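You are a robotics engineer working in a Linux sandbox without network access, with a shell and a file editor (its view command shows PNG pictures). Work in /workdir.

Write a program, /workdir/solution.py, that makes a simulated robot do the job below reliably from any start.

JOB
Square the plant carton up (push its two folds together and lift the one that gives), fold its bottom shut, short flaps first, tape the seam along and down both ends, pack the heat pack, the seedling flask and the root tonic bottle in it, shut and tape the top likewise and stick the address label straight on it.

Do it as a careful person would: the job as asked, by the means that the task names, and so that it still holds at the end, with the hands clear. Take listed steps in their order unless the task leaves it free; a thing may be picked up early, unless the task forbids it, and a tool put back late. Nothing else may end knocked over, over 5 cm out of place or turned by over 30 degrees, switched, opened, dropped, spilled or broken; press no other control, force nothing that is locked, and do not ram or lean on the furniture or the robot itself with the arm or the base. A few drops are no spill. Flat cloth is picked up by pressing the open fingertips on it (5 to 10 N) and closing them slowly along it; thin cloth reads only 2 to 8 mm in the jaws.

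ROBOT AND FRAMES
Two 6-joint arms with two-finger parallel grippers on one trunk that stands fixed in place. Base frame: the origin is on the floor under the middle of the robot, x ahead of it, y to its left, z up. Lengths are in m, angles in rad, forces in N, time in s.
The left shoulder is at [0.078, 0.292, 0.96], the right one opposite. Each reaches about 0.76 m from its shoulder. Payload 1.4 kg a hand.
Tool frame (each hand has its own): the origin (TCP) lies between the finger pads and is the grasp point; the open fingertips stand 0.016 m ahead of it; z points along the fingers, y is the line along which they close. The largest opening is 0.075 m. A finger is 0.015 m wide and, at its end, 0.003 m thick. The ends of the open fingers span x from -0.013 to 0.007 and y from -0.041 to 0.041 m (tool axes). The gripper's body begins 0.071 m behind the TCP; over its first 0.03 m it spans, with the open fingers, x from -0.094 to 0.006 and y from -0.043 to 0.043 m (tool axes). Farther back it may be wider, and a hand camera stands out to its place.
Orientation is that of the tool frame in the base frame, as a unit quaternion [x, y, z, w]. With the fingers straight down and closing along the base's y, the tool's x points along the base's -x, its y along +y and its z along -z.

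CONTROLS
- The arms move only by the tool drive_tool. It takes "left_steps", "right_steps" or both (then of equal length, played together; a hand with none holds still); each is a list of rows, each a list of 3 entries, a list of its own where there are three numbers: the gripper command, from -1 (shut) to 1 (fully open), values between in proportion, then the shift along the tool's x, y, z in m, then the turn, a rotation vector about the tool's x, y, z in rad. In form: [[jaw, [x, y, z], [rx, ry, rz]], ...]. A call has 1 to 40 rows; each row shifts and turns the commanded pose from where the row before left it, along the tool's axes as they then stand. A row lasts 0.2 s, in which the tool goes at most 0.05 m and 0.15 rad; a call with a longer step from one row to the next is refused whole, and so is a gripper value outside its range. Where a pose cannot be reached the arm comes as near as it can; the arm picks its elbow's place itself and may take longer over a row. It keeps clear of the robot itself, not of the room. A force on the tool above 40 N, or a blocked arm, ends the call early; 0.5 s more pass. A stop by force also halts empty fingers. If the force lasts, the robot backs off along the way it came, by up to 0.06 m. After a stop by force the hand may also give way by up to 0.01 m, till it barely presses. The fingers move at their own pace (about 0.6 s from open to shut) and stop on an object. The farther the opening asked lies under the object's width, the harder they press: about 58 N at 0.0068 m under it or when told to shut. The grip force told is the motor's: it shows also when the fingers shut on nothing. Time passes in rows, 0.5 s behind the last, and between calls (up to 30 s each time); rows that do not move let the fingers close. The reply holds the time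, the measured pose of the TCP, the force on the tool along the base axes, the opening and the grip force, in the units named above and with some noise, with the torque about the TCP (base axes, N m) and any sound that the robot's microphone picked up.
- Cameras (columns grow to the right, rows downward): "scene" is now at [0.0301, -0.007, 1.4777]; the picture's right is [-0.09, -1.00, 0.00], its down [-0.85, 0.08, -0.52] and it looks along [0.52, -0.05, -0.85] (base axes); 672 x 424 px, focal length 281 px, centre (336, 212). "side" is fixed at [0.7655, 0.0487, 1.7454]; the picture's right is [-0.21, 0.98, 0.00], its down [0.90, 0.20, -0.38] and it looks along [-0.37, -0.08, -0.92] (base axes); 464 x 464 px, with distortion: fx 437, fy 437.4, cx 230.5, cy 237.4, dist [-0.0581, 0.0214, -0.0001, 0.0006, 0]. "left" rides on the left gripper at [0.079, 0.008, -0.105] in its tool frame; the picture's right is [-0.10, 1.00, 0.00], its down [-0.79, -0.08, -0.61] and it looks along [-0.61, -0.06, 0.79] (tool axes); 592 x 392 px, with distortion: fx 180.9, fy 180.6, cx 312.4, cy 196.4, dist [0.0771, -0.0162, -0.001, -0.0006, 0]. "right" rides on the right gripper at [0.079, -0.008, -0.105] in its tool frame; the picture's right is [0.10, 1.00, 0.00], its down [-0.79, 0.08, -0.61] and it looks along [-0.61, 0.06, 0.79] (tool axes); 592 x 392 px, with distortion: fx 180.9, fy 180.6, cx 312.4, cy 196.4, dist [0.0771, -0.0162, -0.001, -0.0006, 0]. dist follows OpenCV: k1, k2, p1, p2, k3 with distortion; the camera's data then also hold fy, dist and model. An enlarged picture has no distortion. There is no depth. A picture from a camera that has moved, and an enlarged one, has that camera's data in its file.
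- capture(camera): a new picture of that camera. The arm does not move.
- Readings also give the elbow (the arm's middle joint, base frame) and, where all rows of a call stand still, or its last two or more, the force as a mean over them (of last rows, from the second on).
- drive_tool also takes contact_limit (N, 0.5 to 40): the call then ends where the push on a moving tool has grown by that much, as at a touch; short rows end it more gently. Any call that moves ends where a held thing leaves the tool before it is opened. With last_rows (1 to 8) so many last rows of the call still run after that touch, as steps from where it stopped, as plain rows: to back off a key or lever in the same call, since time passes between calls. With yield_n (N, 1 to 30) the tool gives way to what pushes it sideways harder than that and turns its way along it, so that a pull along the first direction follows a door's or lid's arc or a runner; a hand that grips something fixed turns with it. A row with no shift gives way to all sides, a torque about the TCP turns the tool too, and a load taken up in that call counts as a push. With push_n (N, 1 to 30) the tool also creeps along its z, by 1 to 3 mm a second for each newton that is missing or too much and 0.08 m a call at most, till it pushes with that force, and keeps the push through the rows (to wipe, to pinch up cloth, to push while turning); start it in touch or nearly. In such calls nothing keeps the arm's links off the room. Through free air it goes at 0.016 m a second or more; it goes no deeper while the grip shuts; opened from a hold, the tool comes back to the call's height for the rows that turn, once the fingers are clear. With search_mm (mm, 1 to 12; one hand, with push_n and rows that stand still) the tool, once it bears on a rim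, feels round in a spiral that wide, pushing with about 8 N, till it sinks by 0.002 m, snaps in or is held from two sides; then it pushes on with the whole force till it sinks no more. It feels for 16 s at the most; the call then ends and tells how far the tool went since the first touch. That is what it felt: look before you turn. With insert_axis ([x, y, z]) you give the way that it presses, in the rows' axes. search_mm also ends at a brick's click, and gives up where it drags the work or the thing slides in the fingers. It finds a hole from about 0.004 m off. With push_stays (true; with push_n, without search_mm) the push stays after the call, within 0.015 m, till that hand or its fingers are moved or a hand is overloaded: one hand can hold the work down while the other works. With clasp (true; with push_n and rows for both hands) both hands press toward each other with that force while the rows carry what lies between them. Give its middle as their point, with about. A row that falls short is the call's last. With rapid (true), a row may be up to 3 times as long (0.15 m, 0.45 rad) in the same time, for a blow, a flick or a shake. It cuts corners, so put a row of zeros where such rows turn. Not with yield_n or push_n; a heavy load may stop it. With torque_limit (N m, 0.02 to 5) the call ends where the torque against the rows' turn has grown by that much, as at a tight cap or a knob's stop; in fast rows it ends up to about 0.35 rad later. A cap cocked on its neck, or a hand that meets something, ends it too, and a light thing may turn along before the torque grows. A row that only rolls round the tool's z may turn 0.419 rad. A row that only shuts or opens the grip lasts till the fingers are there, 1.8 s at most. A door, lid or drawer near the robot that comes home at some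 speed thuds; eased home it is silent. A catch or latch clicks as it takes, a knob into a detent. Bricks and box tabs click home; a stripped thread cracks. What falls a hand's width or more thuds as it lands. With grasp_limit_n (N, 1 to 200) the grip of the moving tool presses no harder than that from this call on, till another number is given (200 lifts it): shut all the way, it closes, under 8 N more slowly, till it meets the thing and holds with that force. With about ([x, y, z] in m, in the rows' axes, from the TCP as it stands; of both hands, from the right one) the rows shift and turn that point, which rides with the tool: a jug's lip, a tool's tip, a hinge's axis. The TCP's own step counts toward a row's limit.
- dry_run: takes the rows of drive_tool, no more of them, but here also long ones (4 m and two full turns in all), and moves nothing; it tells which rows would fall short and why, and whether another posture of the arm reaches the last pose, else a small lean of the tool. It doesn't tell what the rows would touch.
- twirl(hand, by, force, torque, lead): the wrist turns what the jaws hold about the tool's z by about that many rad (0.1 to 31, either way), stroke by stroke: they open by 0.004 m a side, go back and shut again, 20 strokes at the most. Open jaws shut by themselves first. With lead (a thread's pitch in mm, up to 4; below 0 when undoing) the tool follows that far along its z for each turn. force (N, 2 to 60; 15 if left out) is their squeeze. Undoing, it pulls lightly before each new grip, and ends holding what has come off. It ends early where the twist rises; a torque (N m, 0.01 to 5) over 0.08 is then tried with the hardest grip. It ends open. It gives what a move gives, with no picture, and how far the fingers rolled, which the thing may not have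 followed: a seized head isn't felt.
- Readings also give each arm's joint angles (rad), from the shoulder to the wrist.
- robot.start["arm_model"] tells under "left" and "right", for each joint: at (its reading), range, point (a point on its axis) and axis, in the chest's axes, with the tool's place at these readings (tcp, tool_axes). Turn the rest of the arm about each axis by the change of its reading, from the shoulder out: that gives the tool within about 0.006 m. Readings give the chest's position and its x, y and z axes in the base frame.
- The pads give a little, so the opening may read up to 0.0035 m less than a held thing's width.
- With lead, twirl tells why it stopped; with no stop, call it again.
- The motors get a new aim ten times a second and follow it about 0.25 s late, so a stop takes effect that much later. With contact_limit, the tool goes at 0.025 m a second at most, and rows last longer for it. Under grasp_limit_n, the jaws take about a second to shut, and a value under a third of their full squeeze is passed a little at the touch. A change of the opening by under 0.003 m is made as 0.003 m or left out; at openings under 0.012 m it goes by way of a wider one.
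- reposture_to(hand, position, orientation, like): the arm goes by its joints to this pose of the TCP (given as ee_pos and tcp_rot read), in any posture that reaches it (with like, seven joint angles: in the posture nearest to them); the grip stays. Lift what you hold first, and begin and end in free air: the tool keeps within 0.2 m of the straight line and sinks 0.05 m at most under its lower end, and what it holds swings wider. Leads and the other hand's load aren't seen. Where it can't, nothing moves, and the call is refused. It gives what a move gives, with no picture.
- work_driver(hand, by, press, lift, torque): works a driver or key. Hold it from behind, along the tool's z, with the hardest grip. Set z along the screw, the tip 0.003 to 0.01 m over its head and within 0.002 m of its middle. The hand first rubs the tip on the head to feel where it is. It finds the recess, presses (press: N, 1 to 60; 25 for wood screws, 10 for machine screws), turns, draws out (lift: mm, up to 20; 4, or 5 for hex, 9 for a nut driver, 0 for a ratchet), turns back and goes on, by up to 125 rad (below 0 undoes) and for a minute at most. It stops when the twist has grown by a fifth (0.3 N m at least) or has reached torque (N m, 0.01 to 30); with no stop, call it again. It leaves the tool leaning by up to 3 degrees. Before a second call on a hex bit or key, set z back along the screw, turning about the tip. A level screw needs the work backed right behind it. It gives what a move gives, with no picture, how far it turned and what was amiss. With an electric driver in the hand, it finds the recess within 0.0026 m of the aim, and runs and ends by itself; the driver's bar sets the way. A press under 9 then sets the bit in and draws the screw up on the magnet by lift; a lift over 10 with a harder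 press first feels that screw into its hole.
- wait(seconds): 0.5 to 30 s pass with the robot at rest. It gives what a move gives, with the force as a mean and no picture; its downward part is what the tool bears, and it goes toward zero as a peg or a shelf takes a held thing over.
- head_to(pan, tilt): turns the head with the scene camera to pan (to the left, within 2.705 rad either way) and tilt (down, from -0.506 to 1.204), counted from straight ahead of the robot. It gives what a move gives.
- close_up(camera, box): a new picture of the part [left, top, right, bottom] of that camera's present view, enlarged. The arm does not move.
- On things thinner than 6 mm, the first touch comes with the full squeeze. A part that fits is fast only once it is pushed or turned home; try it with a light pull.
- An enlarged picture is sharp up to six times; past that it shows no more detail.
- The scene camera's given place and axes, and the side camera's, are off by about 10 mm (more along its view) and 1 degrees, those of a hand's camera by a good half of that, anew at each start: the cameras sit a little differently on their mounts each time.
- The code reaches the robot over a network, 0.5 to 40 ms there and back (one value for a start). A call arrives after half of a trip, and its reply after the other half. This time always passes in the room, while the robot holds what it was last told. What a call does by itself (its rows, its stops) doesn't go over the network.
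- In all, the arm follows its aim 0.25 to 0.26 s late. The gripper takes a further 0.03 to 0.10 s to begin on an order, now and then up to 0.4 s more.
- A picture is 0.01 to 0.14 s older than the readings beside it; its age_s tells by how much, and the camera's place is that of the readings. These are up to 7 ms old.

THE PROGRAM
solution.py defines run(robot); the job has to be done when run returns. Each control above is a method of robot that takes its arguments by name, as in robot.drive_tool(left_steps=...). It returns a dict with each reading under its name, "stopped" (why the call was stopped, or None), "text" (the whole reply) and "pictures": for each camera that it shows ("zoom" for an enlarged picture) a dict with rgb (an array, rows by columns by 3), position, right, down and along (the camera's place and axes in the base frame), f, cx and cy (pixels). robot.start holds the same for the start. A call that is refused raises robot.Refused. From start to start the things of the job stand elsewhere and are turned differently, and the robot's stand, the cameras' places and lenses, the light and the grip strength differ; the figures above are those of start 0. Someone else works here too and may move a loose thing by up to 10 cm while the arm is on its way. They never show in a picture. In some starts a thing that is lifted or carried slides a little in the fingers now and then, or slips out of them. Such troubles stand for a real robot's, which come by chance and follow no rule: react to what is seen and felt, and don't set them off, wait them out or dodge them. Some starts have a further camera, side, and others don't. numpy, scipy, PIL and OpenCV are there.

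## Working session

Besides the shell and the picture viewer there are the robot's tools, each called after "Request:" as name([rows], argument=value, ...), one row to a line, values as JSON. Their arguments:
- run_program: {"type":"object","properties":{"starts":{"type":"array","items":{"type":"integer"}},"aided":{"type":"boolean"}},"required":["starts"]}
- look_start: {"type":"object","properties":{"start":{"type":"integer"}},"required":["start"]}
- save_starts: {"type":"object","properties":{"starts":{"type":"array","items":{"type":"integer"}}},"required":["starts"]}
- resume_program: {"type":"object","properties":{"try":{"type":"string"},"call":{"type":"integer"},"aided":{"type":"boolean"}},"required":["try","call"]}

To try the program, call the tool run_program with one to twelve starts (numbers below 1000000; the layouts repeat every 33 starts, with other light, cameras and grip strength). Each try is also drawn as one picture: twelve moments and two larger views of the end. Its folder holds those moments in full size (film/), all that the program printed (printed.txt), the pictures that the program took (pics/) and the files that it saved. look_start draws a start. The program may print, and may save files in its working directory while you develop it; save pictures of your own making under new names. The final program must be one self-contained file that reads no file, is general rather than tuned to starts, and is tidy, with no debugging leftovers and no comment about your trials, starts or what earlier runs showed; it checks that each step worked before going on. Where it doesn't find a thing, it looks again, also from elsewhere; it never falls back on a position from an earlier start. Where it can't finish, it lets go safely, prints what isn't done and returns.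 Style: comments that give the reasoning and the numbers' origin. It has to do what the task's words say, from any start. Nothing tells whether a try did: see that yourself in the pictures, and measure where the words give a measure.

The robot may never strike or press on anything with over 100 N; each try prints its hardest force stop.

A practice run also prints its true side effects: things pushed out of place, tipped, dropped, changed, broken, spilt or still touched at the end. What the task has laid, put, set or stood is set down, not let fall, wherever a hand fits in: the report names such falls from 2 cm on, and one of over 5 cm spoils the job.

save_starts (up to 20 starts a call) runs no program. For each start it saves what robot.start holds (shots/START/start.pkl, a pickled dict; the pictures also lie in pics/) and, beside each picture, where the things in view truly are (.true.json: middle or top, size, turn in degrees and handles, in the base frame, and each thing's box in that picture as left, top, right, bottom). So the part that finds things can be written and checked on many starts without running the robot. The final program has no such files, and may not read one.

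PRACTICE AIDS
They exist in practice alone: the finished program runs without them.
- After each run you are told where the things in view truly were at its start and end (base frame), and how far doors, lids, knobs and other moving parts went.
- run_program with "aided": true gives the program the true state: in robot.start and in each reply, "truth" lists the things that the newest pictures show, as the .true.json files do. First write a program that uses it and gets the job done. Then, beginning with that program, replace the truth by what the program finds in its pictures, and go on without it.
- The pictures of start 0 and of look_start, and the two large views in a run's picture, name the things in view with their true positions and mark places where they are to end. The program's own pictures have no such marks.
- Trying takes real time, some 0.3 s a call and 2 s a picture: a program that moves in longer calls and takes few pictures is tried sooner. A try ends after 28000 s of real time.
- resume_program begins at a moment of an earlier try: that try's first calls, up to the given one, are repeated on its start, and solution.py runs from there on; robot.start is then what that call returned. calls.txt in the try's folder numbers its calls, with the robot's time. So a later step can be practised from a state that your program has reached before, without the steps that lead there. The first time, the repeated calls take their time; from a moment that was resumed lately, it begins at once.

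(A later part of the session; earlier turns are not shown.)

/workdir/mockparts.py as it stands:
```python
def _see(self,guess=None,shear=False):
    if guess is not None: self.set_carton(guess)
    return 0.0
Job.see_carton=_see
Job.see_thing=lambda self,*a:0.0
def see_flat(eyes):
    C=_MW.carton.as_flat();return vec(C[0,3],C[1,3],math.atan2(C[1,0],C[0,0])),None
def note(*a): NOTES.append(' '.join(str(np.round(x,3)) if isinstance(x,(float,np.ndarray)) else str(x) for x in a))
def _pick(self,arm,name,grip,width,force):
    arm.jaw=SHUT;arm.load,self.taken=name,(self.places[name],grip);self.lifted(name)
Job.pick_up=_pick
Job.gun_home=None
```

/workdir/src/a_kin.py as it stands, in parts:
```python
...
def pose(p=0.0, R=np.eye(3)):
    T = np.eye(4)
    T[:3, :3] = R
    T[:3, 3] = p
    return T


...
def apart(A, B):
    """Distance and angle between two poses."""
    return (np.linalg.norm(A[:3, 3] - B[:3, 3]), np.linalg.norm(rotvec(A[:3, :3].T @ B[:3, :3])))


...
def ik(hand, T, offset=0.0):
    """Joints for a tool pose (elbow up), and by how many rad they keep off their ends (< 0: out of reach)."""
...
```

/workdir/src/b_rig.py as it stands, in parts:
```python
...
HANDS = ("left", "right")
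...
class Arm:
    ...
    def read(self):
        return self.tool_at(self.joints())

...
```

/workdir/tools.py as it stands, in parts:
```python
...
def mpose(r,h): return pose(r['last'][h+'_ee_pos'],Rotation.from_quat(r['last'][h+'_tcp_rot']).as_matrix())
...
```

Request:
run_program(starts=[61,65,37,42,51,39,36,53], aided=true)

```text
start 61: the program ran to its end; ended at 361 s after 354 calls; force stops 0; side effects: none; picture: runs/087_start61/film.png
truly, at the start (base frame, m): heat pack middle [0.716, 0.251, 0.751], turned 86.0 degrees; plant carton inside top [0.488, 0.125, 0.818], turned -108.0 degrees; seedling flask middle [0.419, 0.301, 0.779], turned -144.0 degrees; root tonic bottle middle [0.516, 0.322, 0.781], turned -29.0 degrees; address label middle [0.459, -0.263, 0.815], turned -113.0 degrees; plant carton back bottom flap middle [0.4, -0.005, 0.751], turned to 0.0 degrees (shut 90.0, open 0.0); plant carton left bottom flap middle [0.46, 0.17, 0.748], turned to 0.0 degrees (shut 90.0, open 0.0); plant carton back wall middle [0.49, -0.033, 0.751], turned to 178.0 degrees (shut 90.0, open 0.0); plant carton front bottom flap middle [0.446, 0.138, 0.742], turned to 0.0 degrees (shut 90.0, open 0.0); plant carton left wall middle [0.546, 0.143, 0.748], turned to 2.0 degrees (shut 90.0, open 0.0); label feeder middle [0.483, -0.273, 0.777], turned -113.0 degrees; plant carton back top flap middle [0.579, -0.062, 0.751], turned to 0.0 degrees (shut 90.0, open 0.0); green tape gun middle [0.558, 0.435, 0.769], turned 3.0 degrees; plant carton left top flap middle [0.632, 0.116, 0.748], turned to 0.0 degrees (shut 90.0, open 0.0); plant carton front top flap middle [0.625, 0.081, 0.742], turned to 0.0 degrees (shut 90.0, open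 0.0)
truly, at the end (base frame, m): heat pack middle [0.718, 0.251, 0.751], turned 86.0 degrees; plant carton inside top [0.488, 0.125, 0.818], turned -108.0 degrees; seedling flask middle [0.463, 0.435, 0.779], turned -128.0 degrees; root tonic bottle middle [0.388, 0.441, 0.781], turned -11.0 degrees; address label middle [0.459, -0.263, 0.815], turned -113.0 degrees; green tape gun middle [0.297, 0.674, 0.769], turned -26.0 degrees; parts block middle [0.458, -0.77, 0.748], turned -90.0 degrees; level float middle [0.458, -0.813, 0.789], turned -90.0 degrees; pot deck middle [0.568, -0.545, 0.754], turned -2.0 degrees; label feeder middle [0.483, -0.273, 0.777], turned -113.0 degrees; level tube middle [0.458, -0.862, 0.78], turned -90.0 degrees
truly, parts that move: plant carton back bottom flap turns from 90 (shut) to 0 (open) degrees: 0 at the start, 0 to 0 on the way, 0 at the end; plant carton left bottom flap turns from 90 (shut) to 0 (open) degrees: 0 at the start, 0 to 0 on the way, 0 at the end; plant carton back wall turns from 90 (shut) to 0 (open) degrees: 178 at the start, 178 to 178 on the way, 178 at the end; plant carton front bottom flap turns from 90 (shut) to 0 (open) degrees: 0 at the start, 0 to 0 on the way, 0 at the end; plant carton left wall turns from 90 (shut) to 0 (open) degrees: 2 at the start, 2 to 2 on the way, 2 at the end; plant carton back top flap turns from 90 (shut) to 0 (open) degrees: 0 at the start, 0 to 0 on the way, 0 at the end; plant carton left top flap turns from 90 (shut) to 0 (open) degrees: 0 at the start, 0 to 0 on the way, 0 at the end; plant carton front top flap turns from 90 (shut) to 0 (open) degrees: 0 at the start, 0 to 0 on the way, 0 at the end
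EXC <run_path>.Failed: the heat pack has been moved

start 65: the program ran to its end; ended at 470 s after 407 calls; force stops 0; side effects: none; picture: runs/087_start65/film.png
truly, at the start (base frame, m): heat pack middle [0.694, -0.018, 0.751], turned 107.0 degrees; plant carton inside top [0.484, 0.151, 0.818], turned -103.0 degrees; seedling flask middle [0.425, 0.32, 0.779], turned 136.0 degrees; root tonic bottle middle [0.654, 0.334, 0.781], turned -152.0 degrees; address label middle [0.651, -0.184, 0.815], turned -118.0 degrees; plant carton left bottom flap middle [0.452, 0.194, 0.748], turned to 0.0 degrees (shut 90.0, open 0.0); plant carton front bottom flap middle [0.44, 0.16, 0.742], turned to 0.0 degrees (shut 90.0, open 0.0); plant carton left wall middle [0.54, 0.174, 0.748], turned to 2.0 degrees (shut 90.0, open 0.0); plant carton back bottom flap middle [0.408, 0.014, 0.751], turned to 0.0 degrees (shut 90.0, open 0.0); pot deck middle [0.568, -0.495, 0.754], turned -2.0 degrees; green tape gun middle [0.597, 0.441, 0.769], turned 1.0 degrees; plant carton left top flap middle [0.627, 0.154, 0.748], turned to 0.0 degrees (shut 90.0, open 0.0); plant carton right bottom flap middle [0.404, -0.021, 0.744], turned to -0.0 degrees (shut 90.0, open 0.0); plant carton back wall middle [0.499, -0.006, 0.751], turned to 178.0 degrees (shut 90.0, open 0.0); plant carton front top flap middle [0.624, 0.119, 0.742], turned to 0.0 degrees (shut 90.0, open 0.0); parts block middle [0.458, -0.72, 0.748], turned -90.0 degrees
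truly, at the end (base frame, m): heat pack middle [0.702, 0.029, 0.751], turned 106.0 degrees; plant carton inside top [0.463, 0.154, 0.819], turned -92.0 degrees; seedling flask middle [0.464, 0.484, 0.779], turned 163.0 degrees; root tonic bottle middle [0.389, 0.484, 0.781], turned -126.0 degrees; address label middle [0.651, -0.184, 0.815], turned -118.0 degrees; green tape gun middle [0.287, 0.722, 0.769], turned -24.0 degrees; parts block middle [0.458, -0.72, 0.748], turned -90.0 degrees; level float middle [0.458, -0.763, 0.789], turned -90.0 degrees; level tube middle [0.458, -0.812, 0.78], turned -90.0 degrees; pot deck middle [0.568, -0.495, 0.754], turned -2.0 degrees
truly, parts that move: plant carton left bottom flap turns from 90 (shut) to 0 (open) degrees: 0 at the start, 0 to 0.4 on the way, 0.4 at the end; plant carton front bottom flap turns from 90 (shut) to 0 (open) degrees: 0 at the start, 0 to 0 on the way, -0 at the end; plant carton left wall turns from 90 (shut) to 0 (open) degrees: 2 at the start, 2 to 2 on the way, 2 at the end; plant carton back bottom flap turns from 90 (shut) to 0 (open) degrees: 0 at the start, 0 to 0.5 on the way, 0.5 at the end; plant carton left top flap turns from 90 (shut) to 0 (open) degrees: 0 at the start, 0 to 0 on the way, 0 at the end; plant carton right bottom flap turns from 90 (shut) to 0 (open) degrees: -0 at the start, -0 to -0 on the way, -0 at the end; plant carton back wall turns from 90 (shut) to 0 (open) degrees: 178 at the start, 178 to 178 on the way, 178 at the end; plant carton front top flap turns from 90 (shut) to 0 (open) degrees: 0 at the start, 0 to 0 on the way, -0 at the end
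EXC <run_path>.Failed: the heat pack has been moved

start 37: the program ran to its end; ended at 1180 s after 742 calls; force stops 0; side effects: none; picture: runs/087_start37/film.png
truly, at the start (base frame, m): heat pack middle [0.694, 0.195, 0.751], turned 8.0 degrees; plant carton inside top [0.455, 0.058, 0.818], turned -83.0 degrees; seedling flask middle [0.46, 0.244, 0.779], turned -16.0 degrees; root tonic bottle middle [0.676, 0.113, 0.781], turned -168.0 degrees; address label middle [0.585, -0.337, 0.815], turned -118.0 degrees; plant carton left bottom flap middle [0.411, 0.088, 0.748], turned to 0.0 degrees (shut 90.0, open 0.0); plant carton front bottom flap middle [0.411, 0.053, 0.742], turned to 0.0 degrees (shut 90.0, open 0.0); plant carton back bottom flap middle [0.429, -0.096, 0.751], turned to 0.0 degrees (shut 90.0, open 0.0); plant carton left wall middle [0.5, 0.099, 0.748], turned to 2.0 degrees (shut 90.0, open 0.0); plant carton back wall middle [0.522, -0.085, 0.751], turned to 178.0 degrees (shut 90.0, open 0.0); plant carton left top flap middle [0.589, 0.11, 0.748], turned to 0.0 degrees (shut 90.0, open 0.0); plant carton front top flap middle [0.597, 0.075, 0.742], turned to 0.0 degrees (shut 90.0, open 0.0); plant carton back top flap middle [0.615, -0.074, 0.751], turned to 0.0 degrees (shut 90.0, open 0.0)
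truly, at the end (base frame, m): plant carton middle [0.492, -0.043, 0.797], turned -140.0 degrees; heat pack middle [0.379, -0.002, 0.758], turned -141.0 degrees; plant carton inside top [0.443, 0.016, 0.748], turned -140.0 degrees; seedling flask middle [0.466, -0.004, 0.783], turned 133.0 degrees; root tonic bottle middle [0.419, 0.061, 0.784], turned 179.0 degrees; address label middle [0.42, 0.043, 0.855], turned -50.0 degrees; pot deck middle [0.568, -0.595, 0.754], turned -2.0 degrees; parts block middle [0.458, -0.82, 0.748], turned -90.0 degrees; level float middle [0.458, -0.863, 0.789], turned -90.0 degrees
truly, parts that move: plant carton left bottom flap turns from 90 (shut) to 0 (open) degrees: 0 at the start, 0 to 152.3 on the way, 89.7 at the end; plant carton front bottom flap turns from 90 (shut) to 0 (open) degrees: 0 at the start, -0.5 to 90.3 on the way, 90 at the end; plant carton back bottom flap turns from 90 (shut) to 0 (open) degrees: 0 at the start, -4.8 to 90.3 on the way, 90 at the end; plant carton left wall turns from 90 (shut) to 0 (open) degrees: 2 at the start, 2 to 135 on the way, 87.4 at the end; plant carton back wall turns from 90 (shut) to 0 (open) degrees: 178 at the start, 45 to 178 on the way, 92.6 at the end; plant carton left top flap turns from 90 (shut) to 0 (open) degrees: 0 at the start, 0 to 155.9 on the way, 91.8 at the end; plant carton front top flap turns from 90 (shut) to 0 (open) degrees: 0 at the start, -1.9 to 90.4 on the way, 90.3 at the end; plant carton back top flap turns from 90 (shut) to 0 (open) degrees: 0 at the start, -1.2 to 90.4 on the way, 90.4 at the end

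start 42: the program ran to its end; ended at 332 s after 226 calls; force stops 0; side effects: none; picture: runs/087_start42/film.png
truly, at the start (base frame, m): heat pack middle [0.669, 0.316, 0.751], turned 94.0 degrees; plant carton inside top [0.473, 0.146, 0.818], turned -100.0 degrees; seedling flask middle [0.428, 0.324, 0.779], turned -92.0 degrees; root tonic bottle middle [0.517, 0.32, 0.781], turned -118.0 degrees; address label middle [0.461, -0.188, 0.815], turned -124.0 degrees; plant carton back bottom flap middle [0.403, 0.007, 0.751], turned to 0.0 degrees (shut 90.0, open 0.0); plant carton left bottom flap middle [0.44, 0.188, 0.748], turned to 0.0 degrees (shut 90.0, open 0.0); plant carton front bottom flap middle [0.43, 0.154, 0.742], turned to 0.0 degrees (shut 90.0, open 0.0); plant carton back wall middle [0.495, -0.01, 0.751], turned to 178.0 degrees (shut 90.0, open 0.0); label feeder middle [0.482, -0.202, 0.777], turned -124.0 degrees; plant carton left wall middle [0.529, 0.172, 0.748], turned to 2.0 degrees (shut 90.0, open 0.0); plant carton back top flap middle [0.587, -0.027, 0.751], turned to 0.0 degrees (shut 90.0, open 0.0); green tape gun middle [0.52, 0.478, 0.769], turned -2.0 degrees; plant carton left top flap middle [0.617, 0.155, 0.748], turned to 0.0 degrees (shut 90.0, open 0.0); plant carton front top flap middle [0.614, 0.12, 0.742], turned to 0.0 degrees (shut 90.0, open 0.0)
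truly, at the end (base frame, m): plant carton middle [0.516, 0.217, 0.742], turned -91.0 degrees; heat pack middle [0.532, 0.46, 0.751], turned 95.0 degrees; plant carton inside top [0.466, 0.218, 0.818], turned -91.0 degrees; seedling flask middle [0.338, 0.489, 0.779], turned -52.0 degrees; root tonic bottle middle [0.42, 0.489, 0.781], turned -87.0 degrees; address label middle [0.461, -0.188, 0.815], turned -124.0 degrees; green tape gun middle [0.252, 0.727, 0.769], turned -20.0 degrees; parts block middle [0.408, -0.72, 0.748], turned -90.0 degrees; level float middle [0.408, -0.763, 0.789], turned -90.0 degrees; pot deck middle [0.518, -0.495, 0.754], turned -2.0 degrees; level tube middle [0.408, -0.812, 0.78], turned -90.0 degrees; plant carton left bottom flap middle [0.427, 0.254, 0.748], turned to 0.4 degrees (shut 90.0, open 0.0); plant carton front bottom flap middle [0.422, 0.219, 0.742], turned to 0.0 degrees (shut 90.0, open 0.0)
truly, parts that move: plant carton back bottom flap turns from 90 (shut) to 0 (open) degrees: 0 at the start, 0 to 0.5 on the way, 0.5 at the end; plant carton left bottom flap turns from 90 (shut) to 0 (open) degrees: 0 at the start, 0 to 0.4 on the way, 0.4 at the end; plant carton front bottom flap turns from 90 (shut) to 0 (open) degrees: 0 at the start, 0 to 0 on the way, 0 at the end; plant carton back wall turns from 90 (shut) to 0 (open) degrees: 178 at the start, 178 to 178 on the way, 178 at the end; plant carton left wall turns from 90 (shut) to 0 (open) degrees: 2 at the start, 2 to 2 on the way, 2 at the end; plant carton back top flap turns from 90 (shut) to 0 (open) degrees: 0 at the start, 0 to 0 on the way, 0 at the end; plant carton left top flap turns from 90 (shut) to 0 (open) degrees: 0 at the start, 0 to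 0 on the way, 0 at the end; plant carton front top flap turns from 90 (shut) to 0 (open) degrees: 0 at the start, 0 to 0 on the way, 0 at the end
EXC <run_path>.Failed: the carton does not open

start 51: the program ran to its end; ended at 340 s after 236 calls; force stops 0; side effects: none; picture: runs/087_start51/film.png
truly, at the start (base frame, m): heat pack middle [0.587, 0.308, 0.751], turned -7.0 degrees; plant carton inside top [0.426, 0.137, 0.818], turned -100.0 degrees; seedling flask middle [0.386, 0.306, 0.779], turned 151.0 degrees; root tonic bottle middle [0.68, 0.108, 0.781], turned -26.0 degrees; address label middle [0.424, -0.217, 0.815], turned -93.0 degrees; plant carton left bottom flap middle [0.392, 0.179, 0.748], turned to 0.0 degrees (shut 90.0, open 0.0); plant carton back bottom flap middle [0.355, -0.002, 0.751], turned to 0.0 degrees (shut 90.0, open 0.0); plant carton front bottom flap middle [0.382, 0.146, 0.742], turned to 0.0 degrees (shut 90.0, open 0.0); plant carton left wall middle [0.481, 0.163, 0.748], turned to 2.0 degrees (shut 90.0, open 0.0); plant carton back wall middle [0.447, -0.019, 0.751], turned to 178.0 degrees (shut 90.0, open 0.0); label feeder middle [0.45, -0.219, 0.777], turned -93.0 degrees; plant carton left top flap middle [0.569, 0.147, 0.748], turned to 0.0 degrees (shut 90.0, open 0.0); green tape gun middle [0.499, 0.428, 0.769], turned -2.0 degrees; plant carton back top flap middle [0.539, -0.036, 0.751], turned to 0.0 degrees (shut 90.0, open 0.0); plant carton front top flap middle [0.567, 0.111, 0.742], turned to 0.0 degrees (shut 90.0, open 0.0)
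truly, at the end (base frame, m): heat pack middle [0.562, 0.444, 0.751], turned 18.0 degrees; plant carton inside top [0.468, 0.2, 0.818], turned -91.0 degrees; seedling flask middle [0.343, 0.446, 0.779], turned 180.0 degrees; root tonic bottle middle [0.447, 0.447, 0.781], turned 10.0 degrees; address label middle [0.424, -0.217, 0.815], turned -93.0 degrees; green tape gun middle [0.255, 0.681, 0.769], turned -19.0 degrees; pot deck middle [0.518, -0.545, 0.754], turned -2.0 degrees; parts block middle [0.408, -0.77, 0.748], turned -90.0 degrees; level float middle [0.408, -0.813, 0.789], turned -90.0 degrees; level tube middle [0.408, -0.862, 0.78], turned -90.0 degrees; plant carton left bottom flap middle [0.428, 0.236, 0.748], turned to 0.4 degrees (shut 90.0, open 0.0); label feeder middle [0.45, -0.219, 0.777], turned -93.0 degrees
truly, parts that move: plant carton left bottom flap turns from 90 (shut) to 0 (open) degrees: 0 at the start, 0 to 0.4 on the way, 0.4 at the end; plant carton back bottom flap turns from 90 (shut) to 0 (open) degrees: 0 at the start, 0 to 0.5 on the way, 0.5 at the end; plant carton front bottom flap turns from 90 (shut) to 0 (open) degrees: 0 at the start, 0 to 0 on the way, 0 at the end; plant carton left wall turns from 90 (shut) to 0 (open) degrees: 2 at the start, 2 to 2 on the way, 2 at the end; plant carton back wall turns from 90 (shut) to 0 (open) degrees: 178 at the start, 178 to 178 on the way, 178 at the end; plant carton left top flap turns from 90 (shut) to 0 (open) degrees: 0 at the start, 0 to 0 on the way, 0 at the end; plant carton back top flap turns from 90 (shut) to 0 (open) degrees: 0 at the start, 0 to 0 on the way, 0 at the end; plant carton front top flap turns from 90 (shut) to 0 (open) degrees: 0 at the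 start, 0 to 0 on the way, 0 at the end
EXC <run_path>.Failed: the carton does not open

start 39: the program ran to its end; ended at 410 s after 316 calls; force stops 0; side effects: none; picture: runs/087_start39/film.png
truly, at the start (base frame, m): heat pack middle [0.705, 0.297, 0.751], turned -19.0 degrees; plant carton inside top [0.427, 0.206, 0.818], turned -84.0 degrees; seedling flask middle [0.449, 0.381, 0.779], turned -141.0 degrees; root tonic bottle middle [0.525, 0.404, 0.781], turned -94.0 degrees; address label middle [0.456, -0.205, 0.815], turned -92.0 degrees; plant carton back bottom flap middle [0.398, 0.052, 0.751], turned to 0.0 degrees (shut 90.0, open 0.0); plant carton left bottom flap middle [0.383, 0.237, 0.748], turned to 0.0 degrees (shut 90.0, open 0.0); plant carton back wall middle [0.491, 0.062, 0.751], turned to 178.0 degrees (shut 90.0, open 0.0); plant carton front bottom flap middle [0.383, 0.201, 0.742], turned to 0.0 degrees (shut 90.0, open 0.0); plant carton left wall middle [0.473, 0.246, 0.748], turned to 2.0 degrees (shut 90.0, open 0.0); label feeder middle [0.482, -0.206, 0.777], turned -92.0 degrees; plant carton back top flap middle [0.585, 0.071, 0.751], turned to 0.0 degrees (shut 90.0, open 0.0); plant carton left top flap middle [0.562, 0.255, 0.748], turned to 0.0 degrees (shut 90.0, open 0.0); green tape gun middle [0.542, 0.524, 0.769], turned 3.0 degrees; plant carton front top flap middle [0.57, 0.22, 0.742], turned to 0.0 degrees (shut 90.0, open 0.0)
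truly, at the end (base frame, m): heat pack middle [0.406, 0.557, 0.773], turned 37.0 degrees; plant carton inside top [0.451, 0.2, 0.818], turned -88.0 degrees; seedling flask middle [0.475, 0.489, 0.779], turned -115.0 degrees; root tonic bottle middle [0.459, 0.599, 0.759], turned -50.0 degrees; address label middle [0.456, -0.205, 0.815], turned -92.0 degrees; plant carton back wall middle [0.506, 0.052, 0.751], turned to 178.0 degrees (shut 90.0, open 0.0); plant carton back bottom flap middle [0.412, 0.048, 0.751], turned to 0.5 degrees (shut 90.0, open 0.0); plant carton back top flap middle [0.599, 0.055, 0.751], turned to 0.0 degrees (shut 90.0, open 0.0); plant carton front bottom flap middle [0.406, 0.198, 0.742], turned to 0.0 degrees (shut 90.0, open 0.0); plant carton left wall middle [0.499, 0.237, 0.748], turned to 2.0 degrees (shut 90.0, open 0.0); plant carton front top flap middle [0.594, 0.205, 0.742], turned to 0.0 degrees (shut 90.0, open 0.0); plant carton left bottom flap middle [0.409, 0.233, 0.748], turned to 0.4 degrees (shut 90.0, open 0.0); plant carton left top flap middle [0.589, 0.24, 0.748], turned to 0.0 degrees (shut 90.0, open 0.0); label feeder middle [0.482, -0.206, 0.777], turned -92.0 degrees; carton leaflet middle [0.898, 0.148, 0.873], turned -83.0 degrees
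truly, parts that move: plant carton back bottom flap turns from 90 (shut) to 0 (open) degrees: 0 at the start, 0 to 0.5 on the way, 0.5 at the end; plant carton left bottom flap turns from 90 (shut) to 0 (open) degrees: 0 at the start, 0 to 0.4 on the way, 0.4 at the end; plant carton back wall turns from 90 (shut) to 0 (open) degrees: 178 at the start, 178 to 178 on the way, 178 at the end; plant carton front bottom flap turns from 90 (shut) to 0 (open) degrees: 0 at the start, 0 to 0 on the way, 0 at the end; plant carton left wall turns from 90 (shut) to 0 (open) degrees: 2 at the start, 2 to 2 on the way, 2 at the end; plant carton back top flap turns from 90 (shut) to 0 (open) degrees: 0 at the start, 0 to 0 on the way, 0 at the end; plant carton left top flap turns from 90 (shut) to 0 (open) degrees: 0 at the start, 0 to 0 on the way, 0 at the end; plant carton front top flap turns from 90 (shut) to 0 (open) degrees: 0 at the start, 0 to 0 on the way, 0 at the end
EXC <run_path>.Failed: stopped in row 3 (right hand): the arm was blocked (hand on something outside); t

start 36: the program ran to its end; ended at 916 s after 614 calls; force stops 0; side effects: none; picture: runs/087_start36/film.png
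truly, at the start (base frame, m): plant carton middle [0.432, 0.06, 0.742], turned -57.0 degrees; heat pack middle [0.628, 0.202, 0.751], turned -160.0 degrees; plant carton inside top [0.39, 0.033, 0.818], turned -57.0 degrees; seedling flask middle [0.387, 0.236, 0.779], turned -88.0 degrees; root tonic bottle middle [0.644, 0.113, 0.781], turned -167.0 degrees; address label middle [0.4, -0.296, 0.815], turned -104.0 degrees; plant carton left bottom flap middle [0.337, 0.04, 0.748], turned to 0.0 degrees (shut 90.0, open 0.0); plant carton left wall middle [0.412, 0.089, 0.748], turned to 2.0 degrees (shut 90.0, open 0.0); plant carton front bottom flap middle [0.353, 0.009, 0.742], turned to 0.0 degrees (shut 90.0, open 0.0); plant carton back bottom flap middle [0.434, -0.117, 0.751], turned to 0.0 degrees (shut 90.0, open 0.0); plant carton left top flap middle [0.488, 0.138, 0.748], turned to 0.0 degrees (shut 90.0, open 0.0); plant carton front top flap middle [0.51, 0.111, 0.742], turned to 0.0 degrees (shut 90.0, open 0.0); plant carton back wall middle [0.513, -0.066, 0.751], turned to 178.0 degrees (shut 90.0, open 0.0); label feeder middle [0.425, -0.303, 0.777], turned -104.0 degrees; green tape gun middle [0.494, 0.368, 0.769], turned 0.0 degrees; plant carton back top flap middle [0.592, -0.015, 0.751], turned to 0.0 degrees (shut 90.0, open 0.0)
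truly, at the end (base frame, m): plant carton middle [0.368, -0.109, 0.871], turned -102.0 degrees; heat pack middle [0.579, 0.389, 0.751], turned -170.0 degrees; plant carton inside top [0.443, -0.125, 0.921], turned -102.0 degrees; seedling flask middle [0.34, 0.389, 0.779], turned -74.0 degrees; root tonic bottle middle [0.48, 0.387, 0.781], turned -136.0 degrees; address label middle [0.4, -0.296, 0.815], turned -104.0 degrees; green tape gun middle [0.256, 0.638, 0.769], turned -24.0 degrees; plant carton right wall middle [0.42, -0.238, 0.871], turned to 87.4 degrees (shut 90.0, open 0.0); label feeder middle [0.425, -0.303, 0.777], turned -104.0 degrees; pot deck middle [0.518, -0.595, 0.754], turned -2.0 degrees; plant carton right bottom flap middle [0.429, -0.201, 0.921], turned to 93.3 degrees (shut 90.0, open 0.0); parts block middle [0.408, -0.82, 0.748], turned -90.0 degrees; plant carton right top flap middle [0.42, -0.238, 0.782], turned to 0.0 degrees (shut 90.0, open 0.0); level float middle [0.408, -0.863, 0.789], turned -90.0 degrees
truly, parts that move: plant carton left bottom flap turns from 90 (shut) to 0 (open) degrees: 0 at the start, 0 to 156.4 on the way, 91.8 at the end; plant carton left wall turns from 90 (shut) to 0 (open) degrees: 2 at the start, 2 to 135 on the way, 87.4 at the end; plant carton front bottom flap turns from 90 (shut) to 0 (open) degrees: 0 at the start, -0.7 to 90.4 on the way, 49.5 at the end; plant carton back bottom flap turns from 90 (shut) to 0 (open) degrees: 0 at the start, -6 to 90.5 on the way, 52.3 at the end; plant carton left top flap turns from 90 (shut) to 0 (open) degrees: 0 at the start, 0 to 0 on the way, 0 at the end; plant carton front top flap turns from 90 (shut) to 0 (open) degrees: 0 at the start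, -2.7 to 6.1 on the way, 1.4 at the end; plant carton back wall turns from 90 (shut) to 0 (open) degrees: 178 at the start, 45 to 178 on the way, 92.6 at the end; plant carton back top flap turns from 90 (shut) to 0 (open) degrees: 0 at the start, -1.3 to 2 on the way, -0.2 at the end
EXC <run_path>.Failed: the left arm cannot reach where it has to go

start 53: the program ran to its end; ended at 355 s after 247 calls; force stops 0; side effects: none; picture: runs/087_start53/film.png
truly, at the start (base frame, m): plant carton middle [0.391, 0.063, 0.742], turned -90.0 degrees; heat pack middle [0.524, 0.239, 0.751], turned 78.0 degrees; plant carton inside top [0.342, 0.063, 0.818], turned -90.0 degrees; seedling flask middle [0.342, 0.248, 0.779], turned -91.0 degrees; root tonic bottle middle [0.406, 0.241, 0.781], turned -82.0 degrees; address label middle [0.468, -0.282, 0.815], turned -112.0 degrees; plant carton back bottom flap middle [0.297, -0.087, 0.751], turned to 0.0 degrees (shut 90.0, open 0.0); plant carton back wall middle [0.391, -0.087, 0.751], turned to 178.0 degrees (shut 90.0, open 0.0); plant carton front bottom flap middle [0.297, 0.063, 0.742], turned to 0.0 degrees (shut 90.0, open 0.0); plant carton left bottom flap middle [0.301, 0.098, 0.748], turned to 0.0 degrees (shut 90.0, open 0.0); plant carton left wall middle [0.391, 0.098, 0.748], turned to 2.0 degrees (shut 90.0, open 0.0); plant carton left top flap middle [0.481, 0.098, 0.748], turned to 0.0 degrees (shut 90.0, open 0.0); plant carton back top flap middle [0.485, -0.087, 0.751], turned to 0.0 degrees (shut 90.0, open 0.0); green tape gun middle [0.475, 0.378, 0.769], turned 1.0 degrees; plant carton front top flap middle [0.485, 0.063, 0.742], turned to 0.0 degrees (shut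 90.0, open 0.0); label feeder middle [0.492, -0.292, 0.777], turned -112.0 degrees
truly, at the end (base frame, m): heat pack middle [0.584, 0.363, 0.751], turned 7.0 degrees; plant carton inside top [0.457, 0.117, 0.818], turned -91.0 degrees; seedling flask middle [0.324, 0.385, 0.779], turned -66.0 degrees; root tonic bottle middle [0.406, 0.384, 0.781], turned -66.0 degrees; address label middle [0.468, -0.282, 0.815], turned -112.0 degrees; green tape gun middle [0.194, 0.616, 0.769], turned -16.0 degrees; pot deck middle [0.468, -0.595, 0.754], turned -2.0 degrees; parts block middle [0.358, -0.82, 0.748], turned -90.0 degrees; level float middle [0.358, -0.863, 0.789], turned -90.0 degrees; label feeder middle [0.492, -0.292, 0.777], turned -112.0 degrees; folded green t-shirt middle [0.605, 0.661, 0.769], turned -89.0 degrees; folded green t-shirt middle [0.613, 0.652, 0.749], turned -91.0 degrees
truly, parts that move: plant carton back bottom flap turns from 90 (shut) to 0 (open) degrees: 0 at the start, 0 to 0.5 on the way, 0.5 at the end; plant carton back wall turns from 90 (shut) to 0 (open) degrees: 178 at the start, 178 to 178 on the way, 178 at the end; plant carton front bottom flap turns from 90 (shut) to 0 (open) degrees: 0 at the start, 0 to 0 on the way, 0 at the end; plant carton left bottom flap turns from 90 (shut) to 0 (open) degrees: 0 at the start, 0 to 0.4 on the way, 0.4 at the end; plant carton left wall turns from 90 (shut) to 0 (open) degrees: 2 at the start, 2 to 2 on the way, 2 at the end; plant carton left top flap turns from 90 (shut) to 0 (open) degrees: 0 at the start, 0 to 0 on the way, 0 at the end; plant carton back top flap turns from 90 (shut) to 0 (open) degrees: 0 at the start, 0 to 0 on the way, 0 at the end; plant carton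 front top flap turns from 90 (shut) to 0 (open) degrees: 0 at the start, 0 to 0 on the way, 0 at the end
EXC <run_path>.Failed: the carton does not open
```

```bash
cd /workdir; cat lg; for s in 61 65; do echo "--- $s"; grep -n "heat\|drag\|MISHAP" runs/087_start$s/log.txt | grep -v "   I " | cut -c1-130 | sed -n 3,16p; done; for s in 42 53; do echo "--- $s"; sed -n '/===== 2/,$p' runs/087_start$s/log.txt | grep -v "^ *File\|^   [IT]\|^    " | cut -c1-130 | head -16; done
```

```text
#!/bin/bash
# ./lg RUN START [pattern] [n]
f=$(ls -d /workdir/runs/$(printf %03d $1)_start$2)/log.txt
grep -E "${3:-.}" $f | grep -v '^    \|^  File\|^Traceback' | tail -${4:-30} | cut -c1-${5:-200}
--- 61
29:[112] see heat pack scene [0.7233 0.2415] 87.89931689158108 share 0.93 moved 0.0000
40:[136] see heat pack scene [0.7233 0.2415] 87.93236060646757 share 0.93 moved 0.0000
44:[139] fetch heat pack -1.0
45:[139] drag 0.1545080759518155 [-0.1932  0.0518  0.    ]
46:[143] see heat pack left [0.7272 0.2443] 85.30887206329236 share 0.88 moved 0.0048
48:[155] see heat pack scene [0.4103 0.4163] 43.985560105810514 share 0.04 moved 0.1725
52:[158] fetch heat pack 0.0085
53:[158] spot heat pack [0.572 0.435] 0.012663955114763797
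54:[162] see heat pack left [0.501  0.2481] 105.00000000000001 share 0.00 moved 0.0582
55:[163] see heat pack scene [0.6518 0.2722] 37.180922892029486 share 0.03 moved 0.1202
56:[165] see heat pack left [0.501  0.2451] 105.00000000000001 share 0.00 moved 0.0607
57:[167] see heat pack scene [0.4107 0.4158] 45.976403324904624 share 0.04 moved 0.1719
58:[171] see heat pack scene [0.7237 0.2415] 87.79753117803652 share 0.93 moved 0.0005
59:[171] MISHAP the heat pack has been moved
--- 65
29:[122] see heat pack scene [ 0.6897 -0.0123] 102.97938105644458 share 0.82 moved 0.0001
40:[148] see heat pack scene [ 0.6896 -0.0123] 103.03322991276794 share 0.83 moved 0.0001
44:[151] fetch heat pack -0.035780183034829355
45:[151] drag 0.04649446691733378 [0.   0.05 0.  ]
46:[154] see heat pack left [ 0.6917 -0.016 ] 106.86562315415453 share 0.98 moved 0.0043
48:[166] see heat pack scene [0.6918 0.0233] 103.03194673059973 share 0.88 moved 0.0107
52:[169] fetch heat pack -0.02348514407240214
53:[169] drag 0.03865943718691889 [0.0129 0.0483 0.    ]
61:[206] fetch heat pack -0.02348514407240214
62:[206] drag 0.1744720487111387 [0.  0.2 0. ]
63:[209] see heat pack left [0.6975 0.0219] 106.07504550269765 share 0.90 moved 0.0059
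65:[219] see heat pack scene [0.8128 0.119 ] 3.095505828012763 share 0.20 moved 0.1546
69:[222] fetch heat pack -0.01438481405009652
70:[222] drag 0.15418490244356942 [-0.0518  0.1932  0.    ]
--- 42
===== 2 square_up cpu 27
[175] flat [ 0.5006  0.0631 -0.1798] [0.5075 0.1456 0.05  ]
[178] carton False [0.5037 0.0625 0.7461] 2.0 fill 0.996 off 0.0041
[187] flat [ 0.5062  0.142  -0.0139] [0.5062 0.147  0.05  ]
[190] carton False [0.4987 0.142  0.7461] 2.0 fill 0.924 off 0.0103
[193] carton False [0.5093 0.142  0.7437] -0.1485917317405874 fill 0.954 off 0.0153
[195] flat [ 0.5062  0.142  -0.0137] [0.5062 0.147  0.05  ]
[198] carton False [0.4981 0.142  0.7461] 2.0 fill 0.928 off 0.0119
[201] carton False [0.5093 0.142  0.7437] -0.1485917317405874 fill 0.954 off 0.0168
[203] flat [ 0.5062  0.142  -0.0138] [0.5062 0.147  0.05  ]
[206] carton False [0.4981 0.142  0.7461] 2.0 fill 0.922 off 0.0119
[209] carton False [0.5093 0.142  0.7437] -0.1485917317405874 fill 0.954 off 0.0168
[211] flat [ 0.5062  0.142  -0.0139] [0.5062 0.147  0.05  ]
[214] carton False [0.4987 0.142  0.7461] 2.0 fill 0.924 off 0.0103
[217] carton False [0.5093 0.142  0.7437] -0.1485917317405874 fill 0.954 off 0.0153
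[219] flat [ 0.5062  0.142  -0.0137] [0.5062 0.147  0.05  ]
--- 53
===== 2 square_up cpu 27
[174] flat [ 0.3881 -0.0127 -0.0084] [0.505  0.0423 0.0125]
[177] carton False [ 0.3906 -0.0146  0.7461] 2.0 fill 0.994 off 0.0025
[186] flat [ 0.5011  0.0392 -0.0251] [0.505  0.0417 0.0125]
[189] carton False [0.4961 0.0374 0.7461] 2.0 fill 0.928 off 0.0059
  !! call 191 drive_tool stopped in row 3 (right hand): the arm was blocked (hand on something outside); the commanded pose is now
[191] MISHAP stopped in row 3 (right hand): the arm was blocked (hand on something outside); the commanded pose is now the measure
[202] carton False [0.5036 0.0393 0.7461] 2.0 fill 0.935 off 0.0075
[203] see label scene [ 0.4642 -0.2823] -22.09389664711693 share 1.00 moved 0.0000
[204] see flask scene [0.3232 0.383 ] 4.8572648818241895 share 1.00 moved 0.0000
[205] see bottle scene [0.4036 0.3801] -4.958676605102655 share 0.91 moved 0.0000
[206] see heat pack scene [0.5811 0.3586] 8.156308903138585 share 0.85 moved 0.0000
[208] flat [ 0.5013  0.0395 -0.0261] [0.505  0.042  0.0125]
[211] carton False [0.4963 0.0383 0.7461] 2.0 fill 0.931 off 0.0069
[214] carton False [0.5038 0.0389 0.7442] -0.5066903536973518 fill 0.945 off 0.0075
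[216] flat [ 0.5013  0.0395 -0.0261] [0.505  0.042  0.0125]
```

```bash
cd /workdir && cat > exp/b1.py <<'EOF'
exec(open('tools.py').read())
for d in sorted(glob.glob('runs/087_*')):
    R=pickle.load(open(d+'/rec.pkl','rb'))
    for r0,r in zip(R,R[1:]):
        if r['name']!='drive_tool': continue
        st=r['r']['stopped']
        for h in HANDS:
            steps=r['args'].get(h+'_steps')
            if not steps: continue
            m=re.match(r"stopped in row (\d+) \((left|right)",st or '')
            if st and not (m and m[2]==h and 'block' in st): continue
            T=r['told'][h];Ts=[]
            for s in steps[:int(m[1]) if st else None]:
                T=T@pose(s[1],Rotation.from_rotvec(s[2]).as_matrix());Ts.append(T)
            M=mpose(r0 if st else r,h)
            dd,a=apart(T,M)
            if st or dd>0.1: print(d[8:],r['n'],h,'STOP' if st else '',len(steps),m and m[1],'%.3f %.2f'%(dd,a),(ik(h,T)[0]-ik(h,M)[0]).round(2),r['r'][h+'_contact_force'],'step %.3f'%np.linalg.norm(steps[0][1]))
EOF
python3 exp/b1.py | awk '!s[$1 $3 $4 $6]++' | head -40; python3 - <<'EOF'
import pickle,glob
R=pickle.load(open('/workdir/runs/087_start53/rec.pkl','rb'))
print(R[190]['r']['text'][:900])
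EOF
```

```text
_start36 329 right  3 None 0.139 0.38 [ 0.01  0.15  0.09  0.15 -0.02 -0.01] [-3.0, -5.2, 20.5] step 0.045
_start36 483 right STOP 3 3 0.124 0.33 [ 0.01  0.11  0.13  0.1  -0.   -0.01] [1.8, 0.8, 1.3] step 0.012
_start36 533 right  3 None 0.105 0.31 [-0.    0.1   0.08  0.13 -0.01 -0.  ] [-3.1, -1.8, 17.9] step 0.012
_start36 574 right  1 None 0.111 0.38 [0.01 0.09 0.08 0.2  0.   0.04] [1.3, -1.6, 15.7] step 0.038
_start37 209 right  3 None 0.130 0.37 [ 0.01  0.14  0.08  0.15 -0.03  0.01] [5.1, 1.4, 23.1] step 0.044
_start37 361 right  3 None 0.110 0.33 [-0.    0.1   0.08  0.16 -0.   -0.01] [0.9, 1.7, 14.2] step 0.012
_start37 618 right  3 None 0.112 0.33 [-0.    0.11  0.06  0.16  0.   -0.01] [-1.1, -0.7, 16.9] step 0.012
_start37 621 right  1 None 0.101 0.32 [-0.    0.1   0.04  0.15 -0.13 -0.01] [-6.5, -1.1, 13.6] step 0.027
_start37 654 right  1 None 0.104 0.32 [ 0.    0.11  0.06  0.14 -0.01  0.  ] [-3.3, -2.5, 22.4] step 0.041
_start39 204 right STOP 3 3 0.147 0.40 [ 0.01  0.15  0.07  0.18 -0.02  0.01] [0.2, 0.9, -0.1] step 0.046
_start53 191 right STOP 3 3 0.144 0.40 [ 0.02  0.14  0.1   0.16 -0.01  0.01] [-0.2, -0.5, 1.3] step 0.045
time: 224.6
left_ee_pos: [0.3501, 0.0398, 0.7963]
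left_tcp_rot: [0.563, 0.696, 0.343, 0.285]
left_contact_force: [0.4, 0.7, 0.9]
left_wrist_torque: [-0.02, 0.02, 0.0]
left_opening: 0.0
left_gripper_force: 39.3
left_joint angles: [1.098, 0.689, 0.0, 2.018, 0.089, 2.447, -0.426]
left_elbow: [0.1459, 0.133, 1.1639]
right_ee_pos: [0.5021, 0.0235, 0.7739]
right_tcp_rot: [-0.576, 0.764, 0.168, 0.237]
right_contact_force: [-0.2, -0.5, 1.3]
right_wrist_torque: [0.09, -0.12, 0.0]
right_opening: 0.0747
right_gripper_force: 0.0
right_joint angles: [0.567, 0.981, 0.0, 1.258, 0.428, 1.206, -0.635]
right_elbow: [0.2618, -0.171, 1.1069]
right joints allow a turn about the tool's z of: [2.793, -1.396]
chest position: [-0.0, -0.0001, 0.9599]
chest axes: [[1.0, 0.0, 0.0], [0.0, 1.0, 0.0], [0.0, 0.0, 1.0]]
head pan, tilt: [0.098, 1.0]
stops so far: 1
stopped in row 3 (right hand): the arm was blocked (hand
```

```bash
cd /workdir && cat > exp/b1.py <<'EOF'
exec(open('tools.py').read())
out=[]
for d in sorted(glob.glob('runs/08[67]_*')):
    R=pickle.load(open(d+'/rec.pkl','rb'))
    for r0,r in zip(R,R[1:]):
        if r['name']!='drive_tool': continue
        st=r['r']['stopped']
        for h in HANDS:
            steps=r['args'].get(h+'_steps')
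            if not steps: continue
            m=re.match(r"stopped in row (\d+) \((left|right)",st or '')
            if st and not (m and m[2]==h and 'block' in st): continue
            T=r['told'][h]
            for s in steps[:int(m[1]) if st else None]:
                T=T@pose(s[1],Rotation.from_rotvec(s[2]).as_matrix())
            M=mpose(r,h);M0=mpose(r0,h)
            dd,a=apart(T,M)
            if st or dd>0.095: out.append((bool(st),dd,'%s %d %s %s rows %d/%s lag0 %.3f lag %.3f %.2f cmd %.3f moved %.4f dt %.1f'%(d[5:],r['n'],h[0],'STOP' if st else '',len(steps),m and m[1],apart(r['told'][h],M0)[0],dd,a,apart(T,r['told'][h])[0],apart(M,M0)[0],r['r']['time']-r0['last']['time']),(ik(h,T)[0]-ik(h,M)[0]).round(2)))
for o in sorted(out,key=lambda o:(not o[0],-o[1]))[:32]: print(*o[2:])
EOF
python3 exp/b1.py
```

```text
086_start20 212 r STOP rows 4/4 lag0 0.012 lag 0.163 0.47 cmd 0.149 moved 0.0035 dt 1.9 [ 0.02  0.16  0.1   0.21 -0.04 -0.  ]
087_start39 270 r STOP rows 3/3 lag0 0.013 lag 0.153 0.42 cmd 0.137 moved 0.0048 dt 1.6 [ 0.02  0.14  0.07  0.22 -0.03 -0.01]
087_start39 292 r STOP rows 3/3 lag0 0.013 lag 0.151 0.42 cmd 0.137 moved 0.0040 dt 1.6 [ 0.02  0.15  0.07  0.21 -0.03 -0.01]
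087_start39 314 r STOP rows 3/3 lag0 0.013 lag 0.151 0.42 cmd 0.137 moved 0.0031 dt 1.6 [ 0.02  0.14  0.07  0.21 -0.03 -0.01]
087_start39 226 r STOP rows 3/3 lag0 0.013 lag 0.151 0.41 cmd 0.137 moved 0.0032 dt 1.6 [ 0.02  0.14  0.07  0.2  -0.03 -0.01]
087_start39 204 r STOP rows 3/3 lag0 0.012 lag 0.151 0.42 cmd 0.137 moved 0.0043 dt 1.6 [ 0.02  0.15  0.06  0.21 -0.03 -0.01]
087_start39 248 r STOP rows 3/3 lag0 0.013 lag 0.151 0.41 cmd 0.137 moved 0.0033 dt 1.8 [ 0.02  0.14  0.07  0.2  -0.04 -0.01]
087_start53 191 r STOP rows 3/3 lag0 0.011 lag 0.147 0.42 cmd 0.135 moved 0.0034 dt 1.6 [ 0.02  0.14  0.09  0.18 -0.03  0.01]
087_start36 483 r STOP rows 3/3 lag0 0.088 lag 0.146 0.47 cmd 0.035 moved 0.0266 dt 1.8 [ 0.01  0.11  0.09  0.28 -0.   -0.01]
087_start36 329 r  rows 3/None lag0 0.013 lag 0.139 0.38 cmd 0.135 moved 0.0074 dt 1.1 [ 0.01  0.15  0.09  0.15 -0.02 -0.01]
087_start37 209 r  rows 3/None lag0 0.010 lag 0.130 0.37 cmd 0.132 moved 0.0095 dt 1.1 [ 0.01  0.14  0.08  0.15 -0.03  0.01]
087_start37 618 r  rows 3/None lag0 0.087 lag 0.112 0.33 cmd 0.036 moved 0.0128 dt 1.2 [-0.    0.11  0.06  0.16  0.   -0.01]
087_start36 574 r  rows 1/None lag0 0.074 lag 0.111 0.38 cmd 0.038 moved 0.0046 dt 0.7 [0.01 0.09 0.08 0.2  0.   0.04]
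087_start37 361 r  rows 3/None lag0 0.085 lag 0.110 0.33 cmd 0.036 moved 0.0133 dt 1.1 [-0.    0.1   0.08  0.16 -0.   -0.01]
087_start36 533 r  rows 3/None lag0 0.078 lag 0.105 0.31 cmd 0.035 moved 0.0081 dt 1.1 [-0.    0.1   0.08  0.13 -0.01 -0.  ]
087_start37 654 r  rows 1/None lag0 0.065 lag 0.104 0.32 cmd 0.041 moved 0.0016 dt 0.7 [ 0.    0.11  0.06  0.14 -0.01  0.  ]
087_start37 621 r  rows 1/None lag0 0.076 lag 0.101 0.32 cmd 0.027 moved 0.0023 dt 0.7 [-0.    0.1   0.04  0.15 -0.13 -0.01]
087_start37 399 r  rows 1/None lag0 0.063 lag 0.100 0.32 cmd 0.040 moved 0.0027 dt 0.9 [-0.01  0.1   0.07  0.15 -0.01 -0.  ]
087_start37 364 r  rows 1/None lag0 0.074 lag 0.099 0.32 cmd 0.026 moved 0.0010 dt 0.9 [-0.    0.1   0.05  0.15 -0.12 -0.01]
```

```bash
cd /workdir && sed -n '/===== 4/,$p' runs/087_start36/log.txt | grep -v "^ *File\|^   I\|^    \|see " | cut -c1-210 | head -42; ls runs/087_start36/s_*
```

```text
===== 4 shut_flaps cpu 51
[418] carton False [0.4813 0.     0.871 ] 90.71090654301827 fill 0.943 off 0.0018
[422] pinch 2 left 35 0.016130515414147246
[422] pinch 2 right 37 0.01552612059053556
[422] crease (array([0.4813, 0.    ]), 1.5707963267948966) 0.016130515414147246
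[426] pinch 0.0026
[437] carton False [0.4825 0.0019 0.871 ] 90.71090654301827 fill 0.930 off 0.0019
[437] pinch 0 left 5 -0.1562525950006001
[437] pinch 0 right 42 0.013328770454004003
[437] crease (array([0.46, 0.01]), 1.0471975511965976) 0.013328770454004003
[442] pinch 0.0033
[454] carton False [0.4619 0.0106 0.871 ] 90.71090654301827 fill 0.913 off 0.0025
   T  [0.414, 0.082, 0.871] -149.0 90 {}
CKPT 5 459
===== 5 tape cpu 55
[473] pick gun 0.0218 0.022
  !! call 483 drive_tool stopped in row 3 (right hand): the arm was blocked (hand on something outside); the commanded pose is now the measured one []
[483] MISHAP stopped in row 3 (right hand): the arm was blocked (hand on something outside); the commanded pose is now the measured one
   T  [0.416, 0.084, 0.871] -149.0 90 {'Kb': 63.0, 'bw': 92.1, 'Fb': 59.2, 'Ft': 1.0, 'Lb': 91.8, 'Lt': 0.0, 'lw': 87.9, 'Rb': 93.4, 'rw': 87.9}
[504] carton False [ 0.4425 -0.0069  0.871 ] 90.71090654301827 fill 0.917 off 0.0274
[521] pick gun 0.0218 0.022
[541] steer [-0.1255 -0.055   0.1396  0.      0.    ] [-0.126  -0.0003 -0.0579] None
[542] steer [-0.1255 -0.055   0.1396  2.      0.    ] [-0.1225 -0.0002 -0.0575] None
[543] steer [-0.1225 -0.055   0.1396  4.      0.    ] [-0.121  -0.0001 -0.0581] None
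[544] steer [-0.1225 -0.055   0.1396  5.7     0.55  ] [-0.1192 -0.0002 -0.0566] None
[545] steer [-0.1225 -0.04    0.1396  5.7     1.1   ] [-0.1186 -0.0001 -0.0412] None
[546] steer [-0.1225 -0.022   0.1396  5.7     1.1   ] [-0.1183  0.0012 -0.0249] None
[547] steer [-0.1225 -0.008   0.1396  5.7     1.1   ] [-0.1184  0.0005 -0.0121] None
[548] steer [-0.1225 -0.008   0.1396  2.      1.1   ] [-0.1204 -0.0014 -0.0103] None
[549] steer [-0.1204 -0.004   0.1396  2.      1.1   ] [-0.1199 -0.0007 -0.006 ] None
[550] steer [-0.1204  0.      0.1396  2.      1.1   ] [-0.1197 -0.0008 -0.0013] None
[551] steer [-0.1204  0.004   0.1396  2.      1.1   ] [-0.1197 -0.      0.0022] None
[552] steer [-0.1204  0.008   0.1396  2.      1.1   ] [-0.1191 -0.0004  0.0073] None
[553] steer [-0.1204  0.012   0.1396  2.      1.1   ] [-0.1132 -0.0017  0.0147] None
[554] steer [-0.1204  0.016   0.1396  2.      1.1   ] [-0.1109  0.0001  0.0171] None
[555] steer [-0.1004  0.012   0.1396  0.55   -1.    ] [-0.0955 -0.0035  0.0191] None
[556] steer [-0.1004  0.012   0.1396  0.55   -4.    ] [-0.097  -0.0011  0.0185] None
[557] steer [-0.1004  0.012   0.1396  0.55   -8.    ] [-0.0981  0.0005  0.017 ] None
[558] steer [-0.0674  0.012   0.1396  0.55   -8.    ] [-0.0707 -0.0048  0.016 ] None
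[562] steer [-0.041   0.012  -0.0698  0.55   -8.    ] [-0.046  -0.0038  0.0148] None
[563] steer [-0.0096  0.012  -0.2793  0.55   -8.    ] [-0.0134 -0.0022  0.014 ] None
[564] steer [ 0.0218  0.012  -0.4887  0.55   -8.    ] [0.0149 0.0017 0.0129] None
runs/087_start36/s_080_mishap.png
runs/087_start36/s_095_mishap.png
runs/087_start36/s_130_step1.png
runs/087_start36/s_192_mishap.png
runs/087_start36/s_244_step2.png
runs/087_start36/s_383_step3.png
runs/087_start36/s_403_step4.png
runs/087_start36/s_459_step5.png
runs/087_start36/s_484_mishap.png
runs/087_start36/s_613_step6.png
runs/087_start36/s_614_step6.png
```

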